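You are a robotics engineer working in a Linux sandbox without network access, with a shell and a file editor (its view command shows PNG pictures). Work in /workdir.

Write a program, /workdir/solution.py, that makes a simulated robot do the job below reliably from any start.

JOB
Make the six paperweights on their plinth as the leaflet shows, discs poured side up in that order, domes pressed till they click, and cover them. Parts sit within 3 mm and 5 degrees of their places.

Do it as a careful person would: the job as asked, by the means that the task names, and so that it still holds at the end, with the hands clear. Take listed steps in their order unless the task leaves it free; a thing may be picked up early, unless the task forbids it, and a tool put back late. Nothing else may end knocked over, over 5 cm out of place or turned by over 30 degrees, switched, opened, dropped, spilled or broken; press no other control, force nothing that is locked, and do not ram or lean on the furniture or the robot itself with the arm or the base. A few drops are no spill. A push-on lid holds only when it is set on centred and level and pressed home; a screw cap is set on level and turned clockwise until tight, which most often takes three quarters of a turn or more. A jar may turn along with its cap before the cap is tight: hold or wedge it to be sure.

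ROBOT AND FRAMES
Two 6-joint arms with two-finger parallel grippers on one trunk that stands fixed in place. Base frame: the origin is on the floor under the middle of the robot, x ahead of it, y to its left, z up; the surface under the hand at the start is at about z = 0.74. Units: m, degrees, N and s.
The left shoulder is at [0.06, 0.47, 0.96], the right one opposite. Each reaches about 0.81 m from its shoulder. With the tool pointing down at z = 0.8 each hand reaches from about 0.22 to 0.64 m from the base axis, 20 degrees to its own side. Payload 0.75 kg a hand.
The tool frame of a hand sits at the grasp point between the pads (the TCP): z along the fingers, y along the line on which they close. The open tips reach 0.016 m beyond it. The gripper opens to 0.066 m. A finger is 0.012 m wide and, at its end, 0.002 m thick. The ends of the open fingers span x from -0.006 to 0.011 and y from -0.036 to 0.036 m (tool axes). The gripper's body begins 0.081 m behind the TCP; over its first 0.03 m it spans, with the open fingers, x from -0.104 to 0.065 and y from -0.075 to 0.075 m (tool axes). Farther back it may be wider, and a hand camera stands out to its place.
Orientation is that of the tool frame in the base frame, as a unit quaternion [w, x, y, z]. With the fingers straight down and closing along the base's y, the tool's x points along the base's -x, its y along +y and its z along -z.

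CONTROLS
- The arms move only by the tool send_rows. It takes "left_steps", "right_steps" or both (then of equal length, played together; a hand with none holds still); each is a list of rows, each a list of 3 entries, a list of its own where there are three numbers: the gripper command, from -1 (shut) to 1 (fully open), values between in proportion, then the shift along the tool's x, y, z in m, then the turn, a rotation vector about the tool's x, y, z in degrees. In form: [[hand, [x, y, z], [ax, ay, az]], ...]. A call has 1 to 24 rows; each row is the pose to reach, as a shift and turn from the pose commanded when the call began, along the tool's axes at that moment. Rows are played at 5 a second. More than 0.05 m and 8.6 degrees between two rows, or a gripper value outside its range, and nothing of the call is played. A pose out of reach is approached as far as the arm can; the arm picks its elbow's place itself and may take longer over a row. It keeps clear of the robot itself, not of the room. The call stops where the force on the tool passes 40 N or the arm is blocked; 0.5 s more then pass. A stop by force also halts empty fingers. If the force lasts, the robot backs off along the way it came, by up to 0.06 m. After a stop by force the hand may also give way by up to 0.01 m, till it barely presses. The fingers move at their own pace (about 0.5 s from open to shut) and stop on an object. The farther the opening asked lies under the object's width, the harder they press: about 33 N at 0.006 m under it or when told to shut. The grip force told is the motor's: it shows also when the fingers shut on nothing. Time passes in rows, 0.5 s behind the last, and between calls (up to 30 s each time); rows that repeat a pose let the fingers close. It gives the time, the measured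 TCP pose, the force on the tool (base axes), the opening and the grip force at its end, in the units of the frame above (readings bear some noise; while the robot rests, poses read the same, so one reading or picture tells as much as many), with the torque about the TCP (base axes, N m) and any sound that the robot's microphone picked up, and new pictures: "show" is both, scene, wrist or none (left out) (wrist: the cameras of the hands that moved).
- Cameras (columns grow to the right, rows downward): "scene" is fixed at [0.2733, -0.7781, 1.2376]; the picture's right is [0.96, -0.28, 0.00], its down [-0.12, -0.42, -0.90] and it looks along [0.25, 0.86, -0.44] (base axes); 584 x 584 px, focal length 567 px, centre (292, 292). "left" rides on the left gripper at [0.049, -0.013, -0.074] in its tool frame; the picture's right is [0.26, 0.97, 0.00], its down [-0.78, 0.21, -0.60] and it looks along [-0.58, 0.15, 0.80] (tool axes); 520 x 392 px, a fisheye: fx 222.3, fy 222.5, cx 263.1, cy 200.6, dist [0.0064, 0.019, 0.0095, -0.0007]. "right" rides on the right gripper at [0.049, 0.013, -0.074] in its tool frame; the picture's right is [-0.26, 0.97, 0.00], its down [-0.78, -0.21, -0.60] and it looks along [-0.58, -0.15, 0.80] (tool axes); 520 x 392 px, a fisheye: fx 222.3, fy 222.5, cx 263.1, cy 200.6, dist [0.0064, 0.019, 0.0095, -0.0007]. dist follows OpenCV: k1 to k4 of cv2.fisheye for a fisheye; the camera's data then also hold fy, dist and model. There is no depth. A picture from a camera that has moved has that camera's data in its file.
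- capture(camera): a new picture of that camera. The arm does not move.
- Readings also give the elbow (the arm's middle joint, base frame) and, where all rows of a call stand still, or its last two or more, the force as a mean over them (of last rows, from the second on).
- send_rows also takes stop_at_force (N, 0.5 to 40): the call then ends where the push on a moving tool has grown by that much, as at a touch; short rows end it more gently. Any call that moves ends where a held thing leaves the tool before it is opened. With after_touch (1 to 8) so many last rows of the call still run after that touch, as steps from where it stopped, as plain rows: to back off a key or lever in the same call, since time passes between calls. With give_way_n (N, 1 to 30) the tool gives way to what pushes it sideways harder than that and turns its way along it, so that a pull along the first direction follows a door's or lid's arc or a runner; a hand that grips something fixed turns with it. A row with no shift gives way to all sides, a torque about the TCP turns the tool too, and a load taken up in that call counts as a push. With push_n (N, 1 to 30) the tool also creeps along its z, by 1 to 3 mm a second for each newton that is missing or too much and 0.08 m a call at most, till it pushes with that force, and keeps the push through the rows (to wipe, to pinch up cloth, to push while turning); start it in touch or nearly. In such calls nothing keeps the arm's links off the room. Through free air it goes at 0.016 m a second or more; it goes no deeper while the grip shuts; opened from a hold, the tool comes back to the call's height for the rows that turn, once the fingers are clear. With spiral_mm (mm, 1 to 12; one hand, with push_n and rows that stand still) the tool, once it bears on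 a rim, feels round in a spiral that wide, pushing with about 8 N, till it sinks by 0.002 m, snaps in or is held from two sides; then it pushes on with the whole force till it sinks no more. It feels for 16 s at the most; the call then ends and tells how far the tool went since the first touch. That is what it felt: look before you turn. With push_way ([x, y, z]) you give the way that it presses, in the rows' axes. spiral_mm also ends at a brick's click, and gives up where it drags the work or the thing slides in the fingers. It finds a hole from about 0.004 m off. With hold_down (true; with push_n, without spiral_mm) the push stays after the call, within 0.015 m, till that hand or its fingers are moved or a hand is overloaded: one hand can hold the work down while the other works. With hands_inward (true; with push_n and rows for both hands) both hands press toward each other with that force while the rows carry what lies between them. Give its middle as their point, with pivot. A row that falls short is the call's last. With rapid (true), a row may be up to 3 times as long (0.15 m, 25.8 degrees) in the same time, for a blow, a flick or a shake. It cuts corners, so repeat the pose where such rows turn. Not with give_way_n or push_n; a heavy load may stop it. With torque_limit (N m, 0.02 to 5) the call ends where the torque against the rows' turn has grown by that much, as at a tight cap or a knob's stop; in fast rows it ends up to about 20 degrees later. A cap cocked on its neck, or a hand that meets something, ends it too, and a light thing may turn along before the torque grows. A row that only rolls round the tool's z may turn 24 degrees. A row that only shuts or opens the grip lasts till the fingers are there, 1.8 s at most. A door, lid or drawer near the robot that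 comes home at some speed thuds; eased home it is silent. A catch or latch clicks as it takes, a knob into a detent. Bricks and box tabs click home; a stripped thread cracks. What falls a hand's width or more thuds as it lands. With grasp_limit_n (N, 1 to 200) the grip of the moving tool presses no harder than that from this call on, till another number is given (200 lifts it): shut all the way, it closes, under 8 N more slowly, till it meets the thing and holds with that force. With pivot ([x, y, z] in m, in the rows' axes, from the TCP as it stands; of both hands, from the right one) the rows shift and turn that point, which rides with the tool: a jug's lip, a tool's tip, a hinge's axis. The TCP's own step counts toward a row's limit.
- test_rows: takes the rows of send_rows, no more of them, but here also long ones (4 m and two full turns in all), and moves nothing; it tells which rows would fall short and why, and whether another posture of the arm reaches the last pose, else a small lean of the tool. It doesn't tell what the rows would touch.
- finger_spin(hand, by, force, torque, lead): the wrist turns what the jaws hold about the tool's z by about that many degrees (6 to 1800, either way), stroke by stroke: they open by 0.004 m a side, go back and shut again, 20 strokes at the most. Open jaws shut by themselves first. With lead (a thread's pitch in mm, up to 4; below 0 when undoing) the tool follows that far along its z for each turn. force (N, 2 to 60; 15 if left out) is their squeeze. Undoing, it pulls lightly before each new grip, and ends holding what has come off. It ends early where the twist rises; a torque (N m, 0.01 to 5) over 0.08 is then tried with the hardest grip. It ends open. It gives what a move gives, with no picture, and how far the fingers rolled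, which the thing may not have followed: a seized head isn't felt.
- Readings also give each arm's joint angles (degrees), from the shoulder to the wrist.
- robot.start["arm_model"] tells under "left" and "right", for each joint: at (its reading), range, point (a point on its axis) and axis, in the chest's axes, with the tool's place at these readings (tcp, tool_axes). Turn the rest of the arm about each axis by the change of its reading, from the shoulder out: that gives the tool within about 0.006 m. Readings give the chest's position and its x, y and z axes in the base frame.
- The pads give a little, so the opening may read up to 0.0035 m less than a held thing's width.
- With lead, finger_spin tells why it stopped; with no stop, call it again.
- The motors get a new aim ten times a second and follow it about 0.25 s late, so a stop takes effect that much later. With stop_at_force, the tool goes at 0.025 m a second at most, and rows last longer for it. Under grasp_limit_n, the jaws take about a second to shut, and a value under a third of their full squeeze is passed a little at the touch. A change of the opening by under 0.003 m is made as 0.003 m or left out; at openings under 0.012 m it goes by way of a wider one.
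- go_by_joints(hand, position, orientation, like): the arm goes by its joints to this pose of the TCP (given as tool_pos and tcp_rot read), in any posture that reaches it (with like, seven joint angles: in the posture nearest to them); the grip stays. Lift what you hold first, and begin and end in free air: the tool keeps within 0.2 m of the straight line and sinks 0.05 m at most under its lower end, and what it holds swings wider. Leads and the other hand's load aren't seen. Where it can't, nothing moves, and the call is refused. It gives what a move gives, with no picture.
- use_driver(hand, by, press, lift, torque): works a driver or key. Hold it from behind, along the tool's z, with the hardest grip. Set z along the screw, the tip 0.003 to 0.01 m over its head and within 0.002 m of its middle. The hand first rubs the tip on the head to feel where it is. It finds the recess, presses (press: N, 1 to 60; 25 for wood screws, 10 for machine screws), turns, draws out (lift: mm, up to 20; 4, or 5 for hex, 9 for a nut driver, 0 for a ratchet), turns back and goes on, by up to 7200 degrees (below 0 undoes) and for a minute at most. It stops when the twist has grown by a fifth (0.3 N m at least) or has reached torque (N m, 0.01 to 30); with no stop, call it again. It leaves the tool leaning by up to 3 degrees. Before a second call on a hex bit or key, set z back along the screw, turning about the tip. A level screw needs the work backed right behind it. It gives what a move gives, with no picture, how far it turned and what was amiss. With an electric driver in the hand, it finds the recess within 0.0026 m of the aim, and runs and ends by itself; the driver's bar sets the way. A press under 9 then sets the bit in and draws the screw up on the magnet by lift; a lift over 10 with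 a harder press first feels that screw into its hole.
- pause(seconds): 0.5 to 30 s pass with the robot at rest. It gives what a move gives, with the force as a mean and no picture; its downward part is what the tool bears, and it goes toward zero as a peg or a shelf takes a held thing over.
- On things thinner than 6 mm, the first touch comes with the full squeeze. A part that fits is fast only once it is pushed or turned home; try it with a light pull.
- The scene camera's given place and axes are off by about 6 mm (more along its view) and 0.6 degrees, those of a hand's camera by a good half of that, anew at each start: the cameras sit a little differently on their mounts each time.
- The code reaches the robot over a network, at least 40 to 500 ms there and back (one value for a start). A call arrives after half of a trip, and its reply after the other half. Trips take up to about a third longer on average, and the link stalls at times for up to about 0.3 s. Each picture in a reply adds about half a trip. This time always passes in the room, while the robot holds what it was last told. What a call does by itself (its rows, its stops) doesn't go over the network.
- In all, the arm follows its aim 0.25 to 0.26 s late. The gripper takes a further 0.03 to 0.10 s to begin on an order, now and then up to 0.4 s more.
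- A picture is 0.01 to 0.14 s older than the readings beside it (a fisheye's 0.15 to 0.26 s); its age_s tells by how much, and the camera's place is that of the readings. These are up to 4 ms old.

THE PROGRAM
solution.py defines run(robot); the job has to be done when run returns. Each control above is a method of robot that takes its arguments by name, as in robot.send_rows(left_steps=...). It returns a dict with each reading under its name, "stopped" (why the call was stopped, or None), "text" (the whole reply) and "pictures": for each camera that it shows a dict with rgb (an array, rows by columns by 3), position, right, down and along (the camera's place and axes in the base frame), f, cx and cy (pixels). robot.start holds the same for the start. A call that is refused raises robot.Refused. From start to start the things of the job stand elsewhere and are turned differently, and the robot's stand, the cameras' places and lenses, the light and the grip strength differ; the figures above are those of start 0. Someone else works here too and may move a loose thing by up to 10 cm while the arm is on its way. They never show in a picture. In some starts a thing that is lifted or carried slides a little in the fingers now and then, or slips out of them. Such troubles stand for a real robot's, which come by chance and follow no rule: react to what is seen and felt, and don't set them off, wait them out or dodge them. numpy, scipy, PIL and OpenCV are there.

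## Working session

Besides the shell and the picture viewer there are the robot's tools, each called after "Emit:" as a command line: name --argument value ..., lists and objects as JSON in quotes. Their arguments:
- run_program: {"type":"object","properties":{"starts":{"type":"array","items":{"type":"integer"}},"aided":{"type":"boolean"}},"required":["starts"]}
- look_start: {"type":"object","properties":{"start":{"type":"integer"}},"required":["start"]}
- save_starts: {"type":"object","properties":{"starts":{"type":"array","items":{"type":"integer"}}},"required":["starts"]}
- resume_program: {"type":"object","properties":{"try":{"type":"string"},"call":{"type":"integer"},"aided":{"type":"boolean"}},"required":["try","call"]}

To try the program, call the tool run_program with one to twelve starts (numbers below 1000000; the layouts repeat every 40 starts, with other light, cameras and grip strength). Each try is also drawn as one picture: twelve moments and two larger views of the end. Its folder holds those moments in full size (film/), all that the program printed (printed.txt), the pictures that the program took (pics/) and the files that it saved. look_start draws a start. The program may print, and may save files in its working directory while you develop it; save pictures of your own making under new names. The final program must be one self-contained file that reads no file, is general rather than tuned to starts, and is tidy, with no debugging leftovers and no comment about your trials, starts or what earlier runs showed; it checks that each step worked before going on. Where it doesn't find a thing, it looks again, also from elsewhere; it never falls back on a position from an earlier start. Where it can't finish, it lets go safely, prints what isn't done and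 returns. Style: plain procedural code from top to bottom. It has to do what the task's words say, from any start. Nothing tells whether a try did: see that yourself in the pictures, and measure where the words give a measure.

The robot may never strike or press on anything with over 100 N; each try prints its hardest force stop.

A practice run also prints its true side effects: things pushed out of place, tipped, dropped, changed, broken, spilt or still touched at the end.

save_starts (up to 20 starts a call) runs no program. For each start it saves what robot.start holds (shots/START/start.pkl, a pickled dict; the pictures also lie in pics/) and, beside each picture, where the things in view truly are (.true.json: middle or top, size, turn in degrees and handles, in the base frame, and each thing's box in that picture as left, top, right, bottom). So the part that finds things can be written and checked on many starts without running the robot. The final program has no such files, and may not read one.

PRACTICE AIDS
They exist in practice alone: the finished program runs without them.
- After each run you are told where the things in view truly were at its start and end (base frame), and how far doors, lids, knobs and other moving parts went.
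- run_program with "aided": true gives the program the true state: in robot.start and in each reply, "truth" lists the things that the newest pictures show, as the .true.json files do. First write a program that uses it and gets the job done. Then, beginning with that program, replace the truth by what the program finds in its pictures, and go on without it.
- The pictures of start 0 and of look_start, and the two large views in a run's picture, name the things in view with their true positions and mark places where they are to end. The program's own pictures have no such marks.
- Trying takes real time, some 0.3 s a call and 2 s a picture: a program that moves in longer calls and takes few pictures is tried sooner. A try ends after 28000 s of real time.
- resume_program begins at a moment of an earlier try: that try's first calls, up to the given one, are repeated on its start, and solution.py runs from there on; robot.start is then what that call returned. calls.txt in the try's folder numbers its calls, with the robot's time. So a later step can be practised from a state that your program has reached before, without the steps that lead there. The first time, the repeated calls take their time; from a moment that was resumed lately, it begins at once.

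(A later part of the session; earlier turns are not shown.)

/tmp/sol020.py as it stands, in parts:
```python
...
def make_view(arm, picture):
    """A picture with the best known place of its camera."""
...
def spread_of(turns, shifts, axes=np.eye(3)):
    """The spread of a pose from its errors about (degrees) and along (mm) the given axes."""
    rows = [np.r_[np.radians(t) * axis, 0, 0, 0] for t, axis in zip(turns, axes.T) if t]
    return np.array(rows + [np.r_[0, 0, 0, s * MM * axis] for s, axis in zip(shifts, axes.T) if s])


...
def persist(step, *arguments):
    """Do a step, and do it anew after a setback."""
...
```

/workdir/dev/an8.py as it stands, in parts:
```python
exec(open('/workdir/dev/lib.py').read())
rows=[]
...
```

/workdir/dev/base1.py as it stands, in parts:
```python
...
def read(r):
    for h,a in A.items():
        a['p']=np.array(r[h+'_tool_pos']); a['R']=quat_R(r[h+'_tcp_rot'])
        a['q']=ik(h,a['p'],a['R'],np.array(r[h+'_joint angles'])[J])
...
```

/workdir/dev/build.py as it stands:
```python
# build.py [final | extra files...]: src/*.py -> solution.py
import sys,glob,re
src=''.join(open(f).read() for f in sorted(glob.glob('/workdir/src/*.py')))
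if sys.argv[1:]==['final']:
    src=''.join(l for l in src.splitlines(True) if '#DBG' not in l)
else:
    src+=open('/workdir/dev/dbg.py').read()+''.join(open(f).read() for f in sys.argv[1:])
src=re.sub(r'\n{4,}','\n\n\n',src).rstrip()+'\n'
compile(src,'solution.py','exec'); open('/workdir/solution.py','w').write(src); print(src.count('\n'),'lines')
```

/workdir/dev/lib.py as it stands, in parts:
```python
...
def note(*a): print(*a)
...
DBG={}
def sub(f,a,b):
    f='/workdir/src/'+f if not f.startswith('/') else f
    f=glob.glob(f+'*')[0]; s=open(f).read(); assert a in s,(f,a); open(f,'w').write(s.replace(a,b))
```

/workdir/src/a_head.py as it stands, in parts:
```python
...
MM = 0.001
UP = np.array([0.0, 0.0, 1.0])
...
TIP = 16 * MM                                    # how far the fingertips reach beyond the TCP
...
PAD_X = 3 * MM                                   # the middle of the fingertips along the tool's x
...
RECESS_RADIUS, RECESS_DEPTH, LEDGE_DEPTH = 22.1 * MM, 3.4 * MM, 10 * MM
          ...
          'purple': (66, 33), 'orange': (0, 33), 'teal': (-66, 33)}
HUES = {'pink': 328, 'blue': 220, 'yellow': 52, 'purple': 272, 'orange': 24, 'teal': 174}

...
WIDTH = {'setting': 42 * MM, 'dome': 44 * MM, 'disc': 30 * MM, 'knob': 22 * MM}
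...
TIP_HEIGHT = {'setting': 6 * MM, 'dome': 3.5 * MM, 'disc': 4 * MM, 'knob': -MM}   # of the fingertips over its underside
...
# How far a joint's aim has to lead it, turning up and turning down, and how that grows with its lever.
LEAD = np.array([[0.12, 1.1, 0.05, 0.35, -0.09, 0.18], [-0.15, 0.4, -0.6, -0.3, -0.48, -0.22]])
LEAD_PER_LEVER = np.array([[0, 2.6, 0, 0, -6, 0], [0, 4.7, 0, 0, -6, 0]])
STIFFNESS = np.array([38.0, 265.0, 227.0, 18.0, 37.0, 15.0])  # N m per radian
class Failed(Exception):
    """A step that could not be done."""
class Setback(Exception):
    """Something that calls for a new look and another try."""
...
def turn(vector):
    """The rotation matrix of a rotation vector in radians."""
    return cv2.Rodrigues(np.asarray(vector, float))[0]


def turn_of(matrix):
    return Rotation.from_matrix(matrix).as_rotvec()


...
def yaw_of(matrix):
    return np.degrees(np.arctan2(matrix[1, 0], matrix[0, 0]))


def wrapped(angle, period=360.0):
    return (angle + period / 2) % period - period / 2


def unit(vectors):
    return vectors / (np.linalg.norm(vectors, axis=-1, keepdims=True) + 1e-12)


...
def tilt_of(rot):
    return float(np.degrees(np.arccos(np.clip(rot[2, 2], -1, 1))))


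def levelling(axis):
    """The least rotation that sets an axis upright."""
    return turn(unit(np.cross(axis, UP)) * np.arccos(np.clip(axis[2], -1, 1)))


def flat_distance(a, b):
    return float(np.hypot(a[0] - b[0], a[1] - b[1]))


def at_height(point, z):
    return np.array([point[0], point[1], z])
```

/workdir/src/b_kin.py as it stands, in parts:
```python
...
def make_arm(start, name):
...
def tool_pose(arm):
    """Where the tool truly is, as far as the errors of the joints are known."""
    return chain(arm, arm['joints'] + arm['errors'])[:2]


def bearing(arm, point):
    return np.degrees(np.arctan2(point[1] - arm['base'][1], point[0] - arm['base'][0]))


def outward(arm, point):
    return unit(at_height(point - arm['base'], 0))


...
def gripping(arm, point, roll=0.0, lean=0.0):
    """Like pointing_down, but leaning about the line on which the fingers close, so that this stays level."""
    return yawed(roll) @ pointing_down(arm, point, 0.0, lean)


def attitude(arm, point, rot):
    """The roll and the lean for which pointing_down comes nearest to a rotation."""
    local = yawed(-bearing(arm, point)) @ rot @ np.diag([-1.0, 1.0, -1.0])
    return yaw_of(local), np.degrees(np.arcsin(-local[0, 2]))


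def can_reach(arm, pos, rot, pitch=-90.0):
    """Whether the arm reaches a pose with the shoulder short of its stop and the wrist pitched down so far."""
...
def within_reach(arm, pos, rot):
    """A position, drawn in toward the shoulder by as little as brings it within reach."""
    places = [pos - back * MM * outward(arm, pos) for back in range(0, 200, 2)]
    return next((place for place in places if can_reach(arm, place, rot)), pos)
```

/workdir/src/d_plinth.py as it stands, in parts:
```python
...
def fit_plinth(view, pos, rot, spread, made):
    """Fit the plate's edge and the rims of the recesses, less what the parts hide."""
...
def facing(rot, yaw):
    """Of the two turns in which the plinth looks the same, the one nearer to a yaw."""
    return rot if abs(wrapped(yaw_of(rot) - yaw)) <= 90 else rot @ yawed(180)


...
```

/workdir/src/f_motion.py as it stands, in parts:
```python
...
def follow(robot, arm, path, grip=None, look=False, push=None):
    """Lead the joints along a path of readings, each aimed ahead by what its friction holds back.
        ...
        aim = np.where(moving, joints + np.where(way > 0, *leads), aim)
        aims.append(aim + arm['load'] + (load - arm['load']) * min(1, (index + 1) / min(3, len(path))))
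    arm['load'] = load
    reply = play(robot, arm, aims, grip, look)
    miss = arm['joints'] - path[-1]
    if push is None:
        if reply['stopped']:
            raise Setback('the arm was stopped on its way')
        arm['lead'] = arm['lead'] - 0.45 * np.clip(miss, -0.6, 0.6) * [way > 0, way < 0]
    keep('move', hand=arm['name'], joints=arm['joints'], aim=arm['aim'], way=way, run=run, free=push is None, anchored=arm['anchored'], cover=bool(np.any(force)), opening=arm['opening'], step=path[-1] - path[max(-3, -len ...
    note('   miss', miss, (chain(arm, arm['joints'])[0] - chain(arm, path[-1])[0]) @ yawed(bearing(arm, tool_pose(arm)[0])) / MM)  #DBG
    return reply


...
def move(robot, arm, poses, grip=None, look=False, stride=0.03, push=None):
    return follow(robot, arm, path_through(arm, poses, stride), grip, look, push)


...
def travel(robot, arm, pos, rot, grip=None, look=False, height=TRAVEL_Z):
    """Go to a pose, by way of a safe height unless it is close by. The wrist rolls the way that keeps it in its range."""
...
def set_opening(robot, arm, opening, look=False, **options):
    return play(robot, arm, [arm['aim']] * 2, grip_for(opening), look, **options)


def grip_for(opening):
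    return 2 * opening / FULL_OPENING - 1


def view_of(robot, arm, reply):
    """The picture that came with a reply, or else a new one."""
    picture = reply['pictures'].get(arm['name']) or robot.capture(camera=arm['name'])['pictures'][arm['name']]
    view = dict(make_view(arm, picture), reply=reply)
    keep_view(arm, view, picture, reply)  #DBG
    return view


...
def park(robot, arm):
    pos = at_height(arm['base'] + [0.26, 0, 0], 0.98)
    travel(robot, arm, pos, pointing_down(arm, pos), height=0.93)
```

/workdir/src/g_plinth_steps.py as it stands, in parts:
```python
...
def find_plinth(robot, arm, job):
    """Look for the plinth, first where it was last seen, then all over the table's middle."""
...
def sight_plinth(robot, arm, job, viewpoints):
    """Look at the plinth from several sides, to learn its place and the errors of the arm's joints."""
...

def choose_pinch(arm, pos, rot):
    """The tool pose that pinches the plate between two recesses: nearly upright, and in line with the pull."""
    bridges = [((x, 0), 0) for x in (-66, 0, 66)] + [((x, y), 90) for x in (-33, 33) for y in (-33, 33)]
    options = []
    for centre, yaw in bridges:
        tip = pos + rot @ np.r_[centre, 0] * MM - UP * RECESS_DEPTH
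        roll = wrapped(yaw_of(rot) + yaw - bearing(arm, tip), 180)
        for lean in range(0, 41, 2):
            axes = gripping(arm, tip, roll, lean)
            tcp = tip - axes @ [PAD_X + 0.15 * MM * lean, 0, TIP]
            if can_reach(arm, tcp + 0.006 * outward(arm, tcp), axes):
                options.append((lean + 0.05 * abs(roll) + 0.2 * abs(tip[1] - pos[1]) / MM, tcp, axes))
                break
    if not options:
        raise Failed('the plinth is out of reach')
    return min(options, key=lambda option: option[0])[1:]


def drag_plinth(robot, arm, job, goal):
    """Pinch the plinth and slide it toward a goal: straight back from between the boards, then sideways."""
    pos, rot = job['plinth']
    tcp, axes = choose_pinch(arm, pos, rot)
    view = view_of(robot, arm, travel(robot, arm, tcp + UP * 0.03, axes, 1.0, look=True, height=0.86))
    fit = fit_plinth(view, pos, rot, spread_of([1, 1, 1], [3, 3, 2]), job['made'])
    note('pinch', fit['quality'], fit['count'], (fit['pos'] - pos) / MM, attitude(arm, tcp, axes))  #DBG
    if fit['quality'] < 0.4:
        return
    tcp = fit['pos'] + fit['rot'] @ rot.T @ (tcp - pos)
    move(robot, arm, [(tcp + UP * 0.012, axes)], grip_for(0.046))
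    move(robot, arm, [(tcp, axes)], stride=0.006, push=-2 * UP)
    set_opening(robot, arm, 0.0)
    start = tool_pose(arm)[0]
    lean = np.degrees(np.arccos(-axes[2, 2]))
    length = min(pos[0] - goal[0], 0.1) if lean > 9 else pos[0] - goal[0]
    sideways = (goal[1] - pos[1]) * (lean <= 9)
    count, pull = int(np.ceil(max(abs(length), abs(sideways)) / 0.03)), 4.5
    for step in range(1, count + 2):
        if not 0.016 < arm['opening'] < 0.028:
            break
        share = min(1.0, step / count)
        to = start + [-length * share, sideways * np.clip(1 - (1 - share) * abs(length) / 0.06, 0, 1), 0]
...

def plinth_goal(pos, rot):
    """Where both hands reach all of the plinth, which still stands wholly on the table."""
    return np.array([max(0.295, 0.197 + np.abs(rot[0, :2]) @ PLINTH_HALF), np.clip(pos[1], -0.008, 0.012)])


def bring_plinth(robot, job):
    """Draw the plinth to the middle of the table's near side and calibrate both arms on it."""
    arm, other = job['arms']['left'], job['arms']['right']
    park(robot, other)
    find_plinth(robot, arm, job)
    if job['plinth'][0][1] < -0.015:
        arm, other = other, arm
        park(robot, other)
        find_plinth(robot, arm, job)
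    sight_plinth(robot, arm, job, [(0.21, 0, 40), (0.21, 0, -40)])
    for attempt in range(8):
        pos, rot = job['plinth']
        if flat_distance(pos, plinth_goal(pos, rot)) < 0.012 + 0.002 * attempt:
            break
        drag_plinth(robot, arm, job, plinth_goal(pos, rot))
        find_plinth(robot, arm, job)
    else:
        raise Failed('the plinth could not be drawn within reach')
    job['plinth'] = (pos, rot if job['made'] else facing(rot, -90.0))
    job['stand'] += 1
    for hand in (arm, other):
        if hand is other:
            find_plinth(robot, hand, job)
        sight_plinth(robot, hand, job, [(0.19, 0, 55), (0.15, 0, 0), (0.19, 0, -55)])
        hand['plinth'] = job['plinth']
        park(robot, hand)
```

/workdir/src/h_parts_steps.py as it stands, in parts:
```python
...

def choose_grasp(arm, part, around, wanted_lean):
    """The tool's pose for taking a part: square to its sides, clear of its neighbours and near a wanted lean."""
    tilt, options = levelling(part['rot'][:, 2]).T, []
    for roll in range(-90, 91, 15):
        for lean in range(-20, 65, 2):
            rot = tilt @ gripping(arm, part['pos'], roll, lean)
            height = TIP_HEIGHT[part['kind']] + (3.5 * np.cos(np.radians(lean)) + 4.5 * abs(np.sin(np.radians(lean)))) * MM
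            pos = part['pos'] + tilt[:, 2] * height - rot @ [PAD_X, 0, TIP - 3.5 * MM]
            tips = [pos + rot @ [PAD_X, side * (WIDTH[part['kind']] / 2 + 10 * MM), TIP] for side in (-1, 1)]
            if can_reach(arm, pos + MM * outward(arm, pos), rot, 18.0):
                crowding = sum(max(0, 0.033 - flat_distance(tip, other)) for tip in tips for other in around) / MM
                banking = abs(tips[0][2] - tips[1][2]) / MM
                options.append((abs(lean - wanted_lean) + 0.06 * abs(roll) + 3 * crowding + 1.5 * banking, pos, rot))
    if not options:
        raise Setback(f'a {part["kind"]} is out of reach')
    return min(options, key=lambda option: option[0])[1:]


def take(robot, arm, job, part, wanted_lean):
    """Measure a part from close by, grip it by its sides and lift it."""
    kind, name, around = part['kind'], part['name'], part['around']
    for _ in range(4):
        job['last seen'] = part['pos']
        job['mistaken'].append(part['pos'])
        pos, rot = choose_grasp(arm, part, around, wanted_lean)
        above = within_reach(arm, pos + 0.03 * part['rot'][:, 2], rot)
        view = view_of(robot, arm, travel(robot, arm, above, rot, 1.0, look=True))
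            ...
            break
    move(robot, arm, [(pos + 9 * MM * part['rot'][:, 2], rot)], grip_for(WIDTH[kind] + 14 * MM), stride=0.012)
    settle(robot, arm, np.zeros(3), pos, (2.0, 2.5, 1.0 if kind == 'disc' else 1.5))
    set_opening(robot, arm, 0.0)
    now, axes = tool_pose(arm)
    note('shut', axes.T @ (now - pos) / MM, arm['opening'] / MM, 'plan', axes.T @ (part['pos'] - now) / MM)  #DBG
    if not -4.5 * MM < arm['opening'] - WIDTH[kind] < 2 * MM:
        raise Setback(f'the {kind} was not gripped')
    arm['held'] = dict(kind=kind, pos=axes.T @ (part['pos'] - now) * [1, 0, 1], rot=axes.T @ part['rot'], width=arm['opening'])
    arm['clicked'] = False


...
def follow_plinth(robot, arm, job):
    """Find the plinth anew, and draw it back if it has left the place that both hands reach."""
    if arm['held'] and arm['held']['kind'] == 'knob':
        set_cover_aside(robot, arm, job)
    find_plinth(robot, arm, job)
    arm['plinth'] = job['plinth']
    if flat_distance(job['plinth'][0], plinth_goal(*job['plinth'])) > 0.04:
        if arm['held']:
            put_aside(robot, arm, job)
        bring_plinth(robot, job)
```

```bash
cd /workdir; cat > /tmp/e.py <<'E'
exec(open('/workdir/dev/lib.py').read())
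sub('a_head',"[[0.12, 1.1, 0.05, 0.35, -0.09, 0.18], [-0.15, 0.4, -0.6, -0.3, -0.48, -0.22]]","[[0.06, 0.34, -0.03, 0.14, 0.18, 0.18], [-0.16, 0.26, -0.75, -0.26, -0.11, -0.08]]")
sub('a_head',"[[0, 2.6, 0, 0, -6, 0], [0, 4.7, 0, 0, -6, 0]]","[[0, 1.5, 0, 0, 3.2, 0], [0, 4.4, 0, 0, 3.2, 0]]")
sub('f_motion',"arm['lead'] - 0.45 *","arm['lead'] - 0.3 *")
s=open('/workdir/src/g_plinth_steps.py').read()
a=s.index('def choose_pinch('); b=s.index('def plinth_goal')
new='''def choose_pinch(arm, pos, rot):
    """Where to pinch the plate: nearly upright, and in line with the pull. Gives the tool's pose and the width pinched."""
    options = []
    for centre, yaw, width in BRIDGES:
        tip = pos + rot @ np.r_[centre, 0] * MM - UP * RECESS_DEPTH
        roll = wrapped(yaw_of(rot) + yaw - bearing(arm, tip), 180)
        for lean in range(0, 53, 2):
            axes = gripping(arm, tip, roll, lean)
            tcp = tip - axes @ [PAD_X + min(0.15 * lean, 5.0) * MM, 0, TIP]
            if can_reach(arm, tcp + 0.004 * outward(arm, tcp), axes, 14.0):
                cost = lean + 0.05 * abs(roll) + 0.2 * abs(tip[1] - pos[1]) / MM - 2 * width
                options.append((cost, tcp, axes, width * MM))
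                break
    if not options:
        raise Failed('the plinth is out of reach')
    return min(options, key=lambda option: option[0])[1:]


def drag_path(shift, lean):
    """Steps that make up a shift of the plinth: straight back from between the boards, and sideways at the last.

    A hand that leans far draws it only part of the way.
    """
    if lean > 9:
        shift = np.array([max(shift[0], -0.1 if lean < 36 else -0.06), 0, 0])
    corner = np.array([min(0.0, shift[0] + 0.06), 0, 0])
    return [step for a, b in ((0 * UP, corner), (corner, shift))
            for step in np.linspace(a, b, int(np.ceil(flat_distance(a, b) / 0.028)) + 1)[1:]]


def drag_plinth(robot, arm, job, goal):
    """Pinch the plinth and slide it toward a goal, with as much pull as keeps the hand on its path."""
    pos, rot = job['plinth']
    tcp, axes, width = choose_pinch(arm, pos, rot)
    view = view_of(robot, arm, travel(robot, arm, within_reach(arm, tcp + UP * 0.03, axes), axes, 1.0, look=True, height=0.86))
    fit = fit_plinth(view, pos, rot, spread_of([1, 1, 1], [3, 3, 2]), job['made'])
    note('pinch', fit['quality'], fit['count'], (fit['pos'] - pos) / MM, attitude(arm, tcp, axes), width)  #DBG
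    if fit['quality'] < 0.4:
        return
    tcp = fit['pos'] + fit['rot'] @ rot.T @ (tcp - pos)
    move(robot, arm, [(tcp + UP * 0.012, axes)], grip_for(width + 0.024))
    move(robot, arm, [(tcp, axes)], stride=0.006, push=-2 * UP)
    set_opening(robot, arm, 0.0)
    start, pull = tool_pose(arm)[0], 4.5
    path = drag_path(at_height(goal - pos[:2], 0), tilt_of(-axes))
    for to in start + np.array(path + path[-1:]).reshape(-1, 3):
        if abs(arm['opening'] - width) < 6 * MM and flat_distance(to, tool_pose(arm)[0]) > 8 * MM:
            way = unit(at_height(to - tool_pose(arm)[0], 0))
            move(robot, arm, [(to, axes)], stride=0.012, push=pull * way + UP)
            pull = float(np.clip(pull + 0.15 * (to - tool_pose(arm)[0]) @ way / MM, 0, 10))
            note('drag', (tool_pose(arm)[0] - start) / MM, pull, arm['opening'])  #DBG
    if arm['opening'] > width - 6 * MM:
        follow(robot, arm, [arm['joints']] * 3, push=0 * UP)
        set_opening(robot, arm, width + 0.018)
    now, axes = tool_pose(arm)
    job['plinth'] = (pos + at_height(now - start, 0), rot)
    move(robot, arm, [(within_reach(arm, now + UP * 0.04, axes), axes)], push=0 * UP)


'''
open('/workdir/src/g_plinth_steps.py','w').write(s[:a]+new+s[b:])
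sub('a_head',"HUES = {","""# The strips of the plate between two recesses, or a recess and its edge: their middle, direction and width (mm).
BRIDGES = ([((x, 0), 0, 22) for x in (-66, 0, 66)] + [((x, y), 0, 10) for x in (-66, 0, 66) for y in (-60, 60)]
           + [((x, y), 90, 22 if abs(x) < 66 else 10) for x in (-93, -33, 33, 93) for y in (-33, 33)])
HUES = {""")
sub('g_plinth',"for attempt in range(8):","for attempt in range(10):")
sub('g_plinth',"0.012 + 0.002 * attempt","0.012 + 0.0016 * attempt")
s=open('/workdir/src/h_parts_steps.py').read()
a=s.index('def choose_grasp('); b=s.index('def take(')
new='''def choose_grasp(arm, part, around, wanted_lean):
    """The tool's pose for taking a part: clear of its neighbours, near a wanted lean and, if the arm can, square to it."""
    axis = part['rot'][:, 2]
    for share, pitch in ((1.0, 18.0), (0.6, 13.0), (0.2, 13.0)):
        tilt, options = turn(-share * turn_of(levelling(axis))), []
        for roll in range(-90, 91, 15):
            for lean in range(-20, 65, 2):
                rot = tilt @ gripping(arm, part['pos'], roll, lean)
                slant = np.radians(tilt_of(-part['rot'].T @ rot))
                height = TIP_HEIGHT[part['kind']] + (3.5 * np.cos(slant) + 4.5 * np.sin(slant)) * MM
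                pos = part['pos'] + axis * height - rot @ [PAD_X, 0, TIP - 3.5 * MM]
                tips = [pos + rot @ [PAD_X, side * (WIDTH[part['kind']] / 2 + 10 * MM), TIP] for side in (-1, 1)]
                if can_reach(arm, pos + MM * outward(arm, pos), rot, pitch):
                    crowding = sum(max(0, 0.033 - flat_distance(tip, other)) for tip in tips for other in around) / MM
                    banking = (abs(tips[0][2] - tips[1][2]) + abs((tips[0] - tips[1]) @ axis)) / MM
                    options.append((abs(lean - wanted_lean) + 0.06 * abs(roll) + 3 * crowding + 1.5 * banking, pos, rot))
        if options:
            return min(options, key=lambda option: option[0])[1:]
    raise Setback(f'a {part["kind"]} is out of reach')


'''
open('/workdir/src/h_parts_steps.py','w').write(s[:a]+new+s[b:])
sub('h_parts',"""    arm['held'] = dict(kind=kind, pos=axes.T @ (part['pos'] - now) * [1, 0, 1], rot=axes.T @ part['rot'], width=arm['opening'])
""","""    place, axis = np.array([part['pos'] - now, part['rot'][:, 2]]) @ axes * [1, 0, 1]      # the pads centre and square it
    arm['held'] = dict(kind=kind, pos=place, rot=turn([0, np.arctan2(axis[0], axis[2]), 0]), width=arm['opening'])
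""")
E
python3 /tmp/e.py
cat > dev/exp19.py <<'E'
def run(robot):
    arms = {name: make_arm(robot.start, name) for name in ('left', 'right')}
    for name, arm in arms.items():
        arm['first_view'] = make_view(arm, robot.start['pictures'][name])
    job = dict(arms=arms, stand=0, made={}, feet={})
    persist(bring_plinth, robot, job)
E
python3 dev/build.py dev/exp19.py
```

```text
1507 lines
```

Emit:
resume_program --try "023_start3" --call 12

```text
start 3: the program crashed; ended at 41 s after 0 calls; force stops 0; side effects: none; picture: runs/024_start3/film.png
truly, at the start (base frame, m): slate plinth middle [0.592, -0.038, 0.752], turned -76.0 degrees; metal setting middle [0.517, 0.219, 0.758], turned 16.0 degrees; teal poured disc middle [0.54, -0.357, 0.759], turned -90.0 degrees; metal setting middle [0.553, 0.152, 0.758], turned -90.0 degrees; orange poured disc middle [0.598, -0.357, 0.759], turned -90.0 degrees; metal setting middle [0.604, 0.218, 0.758], turned 24.0 degrees; purple poured disc middle [0.54, -0.233, 0.759], turned -90.0 degrees; metal setting middle [0.625, 0.152, 0.758], turned -90.0 degrees; yellow poured disc middle [0.598, -0.295, 0.759], turned -90.0 degrees; metal setting middle [0.697, 0.224, 0.758], turned -90.0 degrees; blue poured disc middle [0.598, -0.233, 0.759], turned -90.0 degrees; metal setting middle [0.697, 0.152, 0.758], turned -90.0 degrees; pink poured disc middle [0.54, -0.295, 0.759], turned -90.0 degrees; clear cover middle [0.723, -0.295, 0.784], turned -90.0 degrees; glass dome middle [0.52, 0.394, 0.758], turned -5.0 degrees; glass dome middle [0.519, 0.306, 0.76], turned -139.0 degrees
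truly, at the end (base frame, m): slate plinth middle [0.684, -0.027, 0.752], turned -78.0 degrees; metal setting middle [0.517, 0.219, 0.758], turned 16.0 degrees; teal poured disc middle [0.54, -0.357, 0.759], turned -90.0 degrees; metal setting middle [0.553, 0.152, 0.758], turned -90.0 degrees; orange poured disc middle [0.598, -0.357, 0.759], turned -90.0 degrees; metal setting middle [0.604, 0.218, 0.758], turned 24.0 degrees; purple poured disc middle [0.54, -0.233, 0.759], turned -90.0 degrees; metal setting middle [0.625, 0.152, 0.758], turned -90.0 degrees; yellow poured disc middle [0.598, -0.295, 0.759], turned -90.0 degrees; metal setting middle [0.697, 0.224, 0.758], turned -90.0 degrees; blue poured disc middle [0.598, -0.233, 0.759], turned -90.0 degrees; metal setting middle [0.697, 0.152, 0.758], turned -90.0 degrees; pink poured disc middle [0.54, -0.295, 0.759], turned -90.0 degrees; clear cover middle [0.723, -0.295, 0.784], turned -90.0 degrees; glass dome middle [0.52, 0.394, 0.758], turned -5.0 degrees; glass dome middle [0.519, 0.306, 0.76], turned -139.0 degrees
Traceback (most recent call last):
  File "solution.py", line 1503, in run
    arms = {name: make_arm(robot.start, name) for name in ('left', 'right')}
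                  ~~~~~~~~^^^^^^^^^^^^^^^^^^^
  File "solution.py", line 161, in make_arm
    picture = start['pictures'][name]
              ~~~~~~~~~~~~~~~~~^^^^^^
KeyError: 'left'
```

```bash
cd /workdir; ls runs | tail -2; grep -v "miss\|search" runs/024*/log.txt | cut -c1-200
```

```text
023_start8
024_start3
```

```bash
cd /workdir; cat > dev/exp19.py <<'E'
def run(robot):
    start=dict(robot.start,pictures={n:robot.capture(camera=n)['pictures'][n] for n in ('left','right')})
    arms = {name: make_arm(start, name) for name in ('left', 'right')}
    for name, arm in arms.items():
        arm['first_view'] = make_view(arm, start['pictures'][name])
    job = dict(arms=arms, stand=0, made={}, feet={})
    persist(bring_plinth, robot, job)
E
python3 dev/build.py dev/exp19.py
```

```text
1508 lines
```

Emit:
resume_program --try "023_start3" --call 12

```text
start 3: the program crashed; ended at 60 s after 8 calls; force stops 0; side effects: none; picture: runs/025_start3/film.png
truly, at the start (base frame, m): slate plinth middle [0.592, -0.038, 0.752], turned -76.0 degrees; metal setting middle [0.517, 0.219, 0.758], turned 16.0 degrees; teal poured disc middle [0.54, -0.357, 0.759], turned -90.0 degrees; metal setting middle [0.553, 0.152, 0.758], turned -90.0 degrees; orange poured disc middle [0.598, -0.357, 0.759], turned -90.0 degrees; metal setting middle [0.604, 0.218, 0.758], turned 24.0 degrees; purple poured disc middle [0.54, -0.233, 0.759], turned -90.0 degrees; metal setting middle [0.625, 0.152, 0.758], turned -90.0 degrees; yellow poured disc middle [0.598, -0.295, 0.759], turned -90.0 degrees; metal setting middle [0.697, 0.224, 0.758], turned -90.0 degrees; blue poured disc middle [0.598, -0.233, 0.759], turned -90.0 degrees; metal setting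 middle [0.697, 0.152, 0.758], turned -90.0 degrees; pink poured disc middle [0.54, -0.295, 0.759], turned -90.0 degrees; clear cover middle [0.723, -0.295, 0.784], turned -90.0 degrees; glass dome middle [0.52, 0.394, 0.758], turned -5.0 degrees; glass dome middle [0.519, 0.306, 0.76], turned -139.0 degrees
truly, at the end (base frame, m): slate plinth middle [0.684, -0.027, 0.752], turned -78.0 degrees; metal setting middle [0.517, 0.219, 0.758], turned 16.0 degrees; teal poured disc middle [0.54, -0.357, 0.759], turned -90.0 degrees; metal setting middle [0.553, 0.152, 0.758], turned -90.0 degrees; orange poured disc middle [0.598, -0.357, 0.759], turned -90.0 degrees; metal setting middle [0.604, 0.218, 0.758], turned 24.0 degrees; purple poured disc middle [0.54, -0.233, 0.759], turned -90.0 degrees; metal setting middle [0.625, 0.152, 0.758], turned -90.0 degrees; yellow poured disc middle [0.598, -0.295, 0.759], turned -90.0 degrees; metal setting middle [0.697, 0.224, 0.758], turned -90.0 degrees; blue poured disc middle [0.598, -0.233, 0.759], turned -90.0 degrees; metal setting middle [0.697, 0.152, 0.758], turned -90.0 degrees; pink poured disc middle [0.54, -0.295, 0.759], turned -90.0 degrees; clear cover middle [0.723, -0.295, 0.784], turned -90.0 degrees; glass dome middle [0.52, 0.394, 0.758], turned -5.0 degrees; glass dome middle [0.519, 0.306, 0.76], turned -139.0 degrees
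Traceback (most recent call last):
  File "solution.py", line 1508, in run
    persist(bring_plinth, robot, job)
    ~~~~~~~^^^^^^^^^^^^^^^^^^^^^^^^^^
  File "solution.py", line 1439, in persist
    return step(*arguments)
  File "solution.py", line 935, in bring_plinth
    drag_plinth(robot, arm, job, plinth_goal(pos, rot))
    ~~~~~~~~~~~^^^^^^^^^^^^^^^^^^^^^^^^^^^^^^^^^^^^^^^^
  File "solution.py", line 890, in drag_plinth
    tcp, axes, width = choose_pinch(arm, pos, rot)
                       ~~~~~~~~~~~~^^^^^^^^^^^^^^^
  File "solution.py", line 871, in choose_pinch
    raise Failed('the plinth is out of reach')
<run_path>.Failed: the plinth is out of reach
```

```bash
cd /workdir; grep -v "miss\|search" runs/025*/log.txt | cut -c1-170
```

```text
c0 v-1 ANCHOR right [0.01 0.03 0.07 0.01 0.15 0.00]
c2 v-1 ANCHOR left [0.05 0.04 -0.03 -0.07 -0.03 0.01]
c4 v0 eye left 0.754 [-2.09 -0.41 0.25]
c4 v0 joints left [0.16 0.50 -5.11 1.02 -0.93] [693.6 -1.12 -74.6] rms [0.18]
c5 v1 sight 0.768 352 [-1.88 -7.83 -2.52]
c5 v1 joints left [-0.78 2.31 -4.61 -0.33 -3.18] [689.2 -9.22 -76.9] rms [0.56 0.70]
c6 v2 sight 0.671 357 [0.32 -0.78 -0.45]
c6 v2 joints left [-0.94 2.61 -4.65 -0.49 -3.35] [689.0 -9.16 -77.1] rms [0.65 0.58 0.45]
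```

```bash
cd /workdir; cat > /tmp/e.py <<'E'
exec(open('/workdir/dev/lib.py').read())
sub('g_plinth',"""    if not options:
        raise Failed('the plinth is out of reach')
    return min(options, key=lambda option: option[0])[1:]
""","""    return min(options, key=lambda option: option[0])[1:] if options else None
""")
sub('g_plinth','''"""Where to pinch the plate: nearly upright, and in line with the pull. Gives the tool's pose and the width pinched."""''',
'''"""The tool's pose and the width for a pinch of the plate, nearly upright and in line with the pull, or None."""''')
s=open('/workdir/src/g_plinth_steps.py').read()
a=s.index('def bring_plinth(')
new='''def bring_plinth(robot, job):
    """Draw the plinth to the middle of the table's near side and calibrate both arms on it."""
    arm, other = job['arms']['left'], job['arms']['right']
    park(robot, other)
    find_plinth(robot, arm, job)
    change = job['plinth'][0][1] < -0.015
    for attempt in range(10):
        if change:
            arm, other = other, arm
            park(robot, other)
            find_plinth(robot, arm, job)
        if len(arm['sightings']) < 3:
            sight_plinth(robot, arm, job, [(0.21, 0, 40), (0.21, 0, -40)])
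        pos, rot = job['plinth']
        if flat_distance(pos, plinth_goal(pos, rot)) < 0.012 + 0.0016 * attempt:
            break
        change = choose_pinch(arm, pos, rot) is None
        if not change:
            drag_plinth(robot, arm, job, plinth_goal(pos, rot))
            find_plinth(robot, arm, job)
    else:
        raise Failed('the plinth could not be drawn within reach')
    job['plinth'] = (pos, rot if job['made'] else facing(rot, -90.0))
    job['stand'] += 1
    for hand in (arm, other):
        if hand is other:
            find_plinth(robot, hand, job)
        sight_plinth(robot, hand, job, [(0.19, 0, 55), (0.15, 0, 0), (0.19, 0, -55)])
        hand['plinth'] = job['plinth']
        park(robot, hand)
'''
open('/workdir/src/g_plinth_steps.py','w').write(s[:a]+new)
E
python3 /tmp/e.py; python3 dev/build.py dev/exp19.py
```

```text
1510 lines
```

Emit:
resume_program --try "023_start3" --call 12

```text
start 3: the program ran to its end; ended at 250 s after 84 calls; force stops 0; side effects: none; picture: runs/026_start3/film.png
truly, at the start (base frame, m): slate plinth middle [0.592, -0.038, 0.752], turned -76.0 degrees; metal setting middle [0.517, 0.219, 0.758], turned 16.0 degrees; teal poured disc middle [0.54, -0.357, 0.759], turned -90.0 degrees; metal setting middle [0.553, 0.152, 0.758], turned -90.0 degrees; orange poured disc middle [0.598, -0.357, 0.759], turned -90.0 degrees; metal setting middle [0.604, 0.218, 0.758], turned 24.0 degrees; purple poured disc middle [0.54, -0.233, 0.759], turned -90.0 degrees; metal setting middle [0.625, 0.152, 0.758], turned -90.0 degrees; yellow poured disc middle [0.598, -0.295, 0.759], turned -90.0 degrees; metal setting middle [0.697, 0.224, 0.758], turned -90.0 degrees; blue poured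 disc middle [0.598, -0.233, 0.759], turned -90.0 degrees; metal setting middle [0.697, 0.152, 0.758], turned -90.0 degrees; pink poured disc middle [0.54, -0.295, 0.759], turned -90.0 degrees; clear cover middle [0.723, -0.295, 0.784], turned -90.0 degrees; glass dome middle [0.52, 0.394, 0.758], turned -5.0 degrees; glass dome middle [0.519, 0.306, 0.76], turned -139.0 degrees
truly, at the end (base frame, m): slate plinth middle [0.307, -0.014, 0.752], turned -101.0 degrees; metal setting middle [0.517, 0.219, 0.758], turned 16.0 degrees; teal poured disc middle [0.54, -0.357, 0.759], turned -90.0 degrees; metal setting middle [0.553, 0.152, 0.758], turned -90.0 degrees; orange poured disc middle [0.598, -0.357, 0.759], turned -90.0 degrees; metal setting middle [0.604, 0.218, 0.758], turned 24.0 degrees; purple poured disc middle [0.54, -0.233, 0.759], turned -90.0 degrees; metal setting middle [0.625, 0.152, 0.758], turned -90.0 degrees; yellow poured disc middle [0.598, -0.295, 0.759], turned -90.0 degrees; metal setting middle [0.697, 0.224, 0.758], turned -90.0 degrees; blue poured disc middle [0.598, -0.233, 0.759], turned -90.0 degrees; metal setting middle [0.697, 0.152, 0.758], turned -90.0 degrees; pink poured disc middle [0.54, -0.295, 0.759], turned -90.0 degrees; clear cover middle [0.723, -0.295, 0.784], turned -90.0 degrees; glass dome middle [0.52, 0.394, 0.758], turned -5.0 degrees; glass dome middle [0.519, 0.306, 0.76], turned -139.0 degrees
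```

```bash
cd /workdir; grep -v "miss\|search" runs/026*/log.txt | cut -c1-140
```

```text
c0 v-1 ANCHOR right [0.01 0.03 0.17 -0.09 0.15 0.00]
c2 v-1 ANCHOR left [0.05 0.04 -0.03 -0.07 -0.03 0.01]
c4 v0 eye left 0.752 [-2.17 -0.39 0.28]
c4 v0 joints left [0.54 0.44 -4.93 0.31 -0.87] [693.8 -4.36 -74.6] rms [0.19]
c5 v1 sight 0.746 353 [-0.37 -5.89 -4.16]
c5 v1 joints left [-0.84 3.08 -4.67 -1.52 -2.51] [690.6 -9.29 -76.3] rms [0.86 1.49]
c6 v2 sight 0.682 354 [0.09 -1.49 -1.84]
c6 v2 joints left [-1.60 4.35 -4.86 -2.03 -3.13] [688.9 -7.94 -77.0] rms [1.16 1.09 0.93]
c9 v3 eye right 0.724 [1.32 -1.17 -3.31]
c9 v3 joints right [0.16 -0.38 0.42 -1.12 0.23] [688.6 -23.8 -79.3] rms [0.12]
c10 v4 sight 0.727 346 [0.09 1.58 -1.00]
c10 v4 joints right [-0.23 0.36 1.01 -1.62 -0.71] [686.7 -21.3 -78.6] rms [0.30 0.42]
c11 v5 sight 0.76 390 [-0.17 -0.13 -0.55]
c11 v5 joints right [-0.42 0.64 1.03 -1.63 -0.90] [685.9 -21.9 -78.4] rms [0.40 0.36 0.34]
c12 v6 pinch 0.631 197 [-0.04 0.98 0.98] (-18.3 39.4) 0.01
c16 v6 drag [-23.0 -0.00 0.05] 4.0 0.0101
c17 v6 drag [-42.7 2.03 0.03] 3.6 0.0106
c18 v6 REPLY stopped in row 3 (right hand): the held thing left the tool; the commanded pose is now the measured one (stopped in row 3 (righ
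c18 v6 drag [-69.1 17.3 3.77] 2.6 0
c20 v7 joints right [-0.13 0.04 0.99 -1.28 -0.94] [662.5 -23.3 -87.9] rms [0.56 0.36 0.29 0.30]
c20 v7 ANCHOR right [-0.05 1.03 -0.10 -0.00 0.48 -0.39]
c22 v8 pinch 0.661 362 [-0.61 1.89 0.78] (-34.1 40.7) 0.022
c26 v8 drag [-19.9 -2.05 0.02] 4.5 0.0219
c27 v8 drag [-40.2 -1.36 -0.31] 4.5 0.0219
c28 v8 drag [-60.4 -0.58 -0.21] 4.5 0.0219
c32 v9 joints right [-0.13 0.02 1.04 -1.27 -0.96] [613.9 -26.0 -91.3] rms [0.55 0.36 0.30 0.31 0.19]
c33 v10 pinch 0.716 267 [-0.03 0.85 0.19] (-39.8 26.8) 0.022
c37 v10 drag [-18.0 -2.10 0.19] 4.8 0.0219
c38 v10 drag [-40.6 -0.34 0.27] 4.7 0.0219
c39 v10 drag [-58.8 -0.04 0.13] 4.9 0.0219
c43 v11 joints right [-0.04 -0.18 1.09 -1.11 -1.01] [564.9 -27.6 -94.9] rms [0.59 0.36 0.30 0.27 0.18 0.23]
c44 v12 pinch 0.709 284 [-0.07 -0.44 -1.71] (-46.2 15.0) 0.022
c48 v12 drag [-19.2 -1.63 -0.24] 4.6 0.0219
c49 v12 drag [-39.7 -1.01 -0.08] 4.7 0.0219
c50 v12 drag [-60.4 0.16 -0.13] 4.6 0.0219
c51 v12 drag [-80.9 -0.43 -0.06] 4.5 0.0219
c52 v12 drag [-100.3 -0.31 -0.08] 4.4 0.0219
c56 v13 joints right [0.00 -0.31 1.13 -0.95 -1.06] [479.1 -32.5 -97.7] rms [0.63 0.38 0.29 0.24 0.19 0.19 0.22]
c57 v14 pinch 0.724 270 [-0.07 0.28 -1.56] (-54.5 -0) 0.022
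c61 v14 drag [-24.2 -0.98 0.05] 4.6 0.0219
c62 v14 drag [-48.4 -1.01 -0.05] 4.8 0.0219
c63 v14 drag [-74.6 -0.68 -0.01] 4.8 0.0219
c64 v14 drag [-99.2 -0.52 -0.02] 4.8 0.0219
c65 v14 drag [-123.3 -0.43 -0.05] 4.9 0.0219
c66 v14 drag [-144.1 9.26 -0.17] 4.8 0.0222
c67 v14 drag [-166.4 18.6 -0.30] 4.4 0.0222
c68 v14 drag [-186.2 26.5 0.15] 4.0 0.022
c72 v15 joints right [0.37 -0.99 1.18 -0.63 -1.10] [309.8 -8.61 -101.6] rms [0.66 0.41 0.34 0.18 0.21 0.14 0.17 0.26]
c73 v16 sight 0.75 340 [-0.34 0.10 -1.94]
c73 v16 joints right [0.13 -0.70 1.37 -0.49 -1.46] [307.6 -9.75 -101.4] rms [0.75 0.47 0.29 0.20 0.29 0.21 0.18 0.29 0.73]
c74 v17 sight 0.748 288 [0.16 -0.17 -1.13]
c74 v17 joints right [-0.01 -0.49 1.44 -0.47 -1.59] [307.0 -10.5 -101.3] rms [0.81 0.51 0.28 0.22 0.33 0.27 0.27 0.34 0.57 0.50]
c75 v18 sight 0.708 366 [-0.44 -0.62 -0.72]
c75 v18 joints right [0.06 -0.65 1.44 -0.36 -1.54] [307.0 -10.5 -101.3] rms [0.84 0.52 0.30 0.22 0.36 0.30 0.33 0.32 0.54 0.48 0.45]
c77 v19 joints left [-0.38 1.64 -4.80 -0.12 -3.36] [315.8 -5.22 -100.5] rms [1.92 0.86 0.85 0.74]
c78 v20 sight 0.693 309 [-1.24 1.69 -2.94]
c78 v20 joints left [-0.73 1.94 -4.65 0.34 -3.66] [312.5 -1.35 -100.8] rms [2.30 0.67 0.85 0.67 0.74]
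c79 v21 sight 0.668 313 [-0.19 -0.61 -0.72]
c79 v21 joints left [-0.74 1.92 -4.60 0.42 -3.71] [312.0 -1.45 -100.8] rms [2.39 0.64 0.83 0.69 0.64 0.39]
c80 v22 sight 0.633 312 [0.01 -1.01 -0.05]
c80 v22 joints left [-0.64 1.73 -4.61 0.50 -3.67] [312.3 -2.04 -100.8] rms [2.38 0.65 0.84 0.73 0.71 0.33 0.48]
```

```bash
cd /workdir
python3 dev/build.py
```

```text
1503 lines
```

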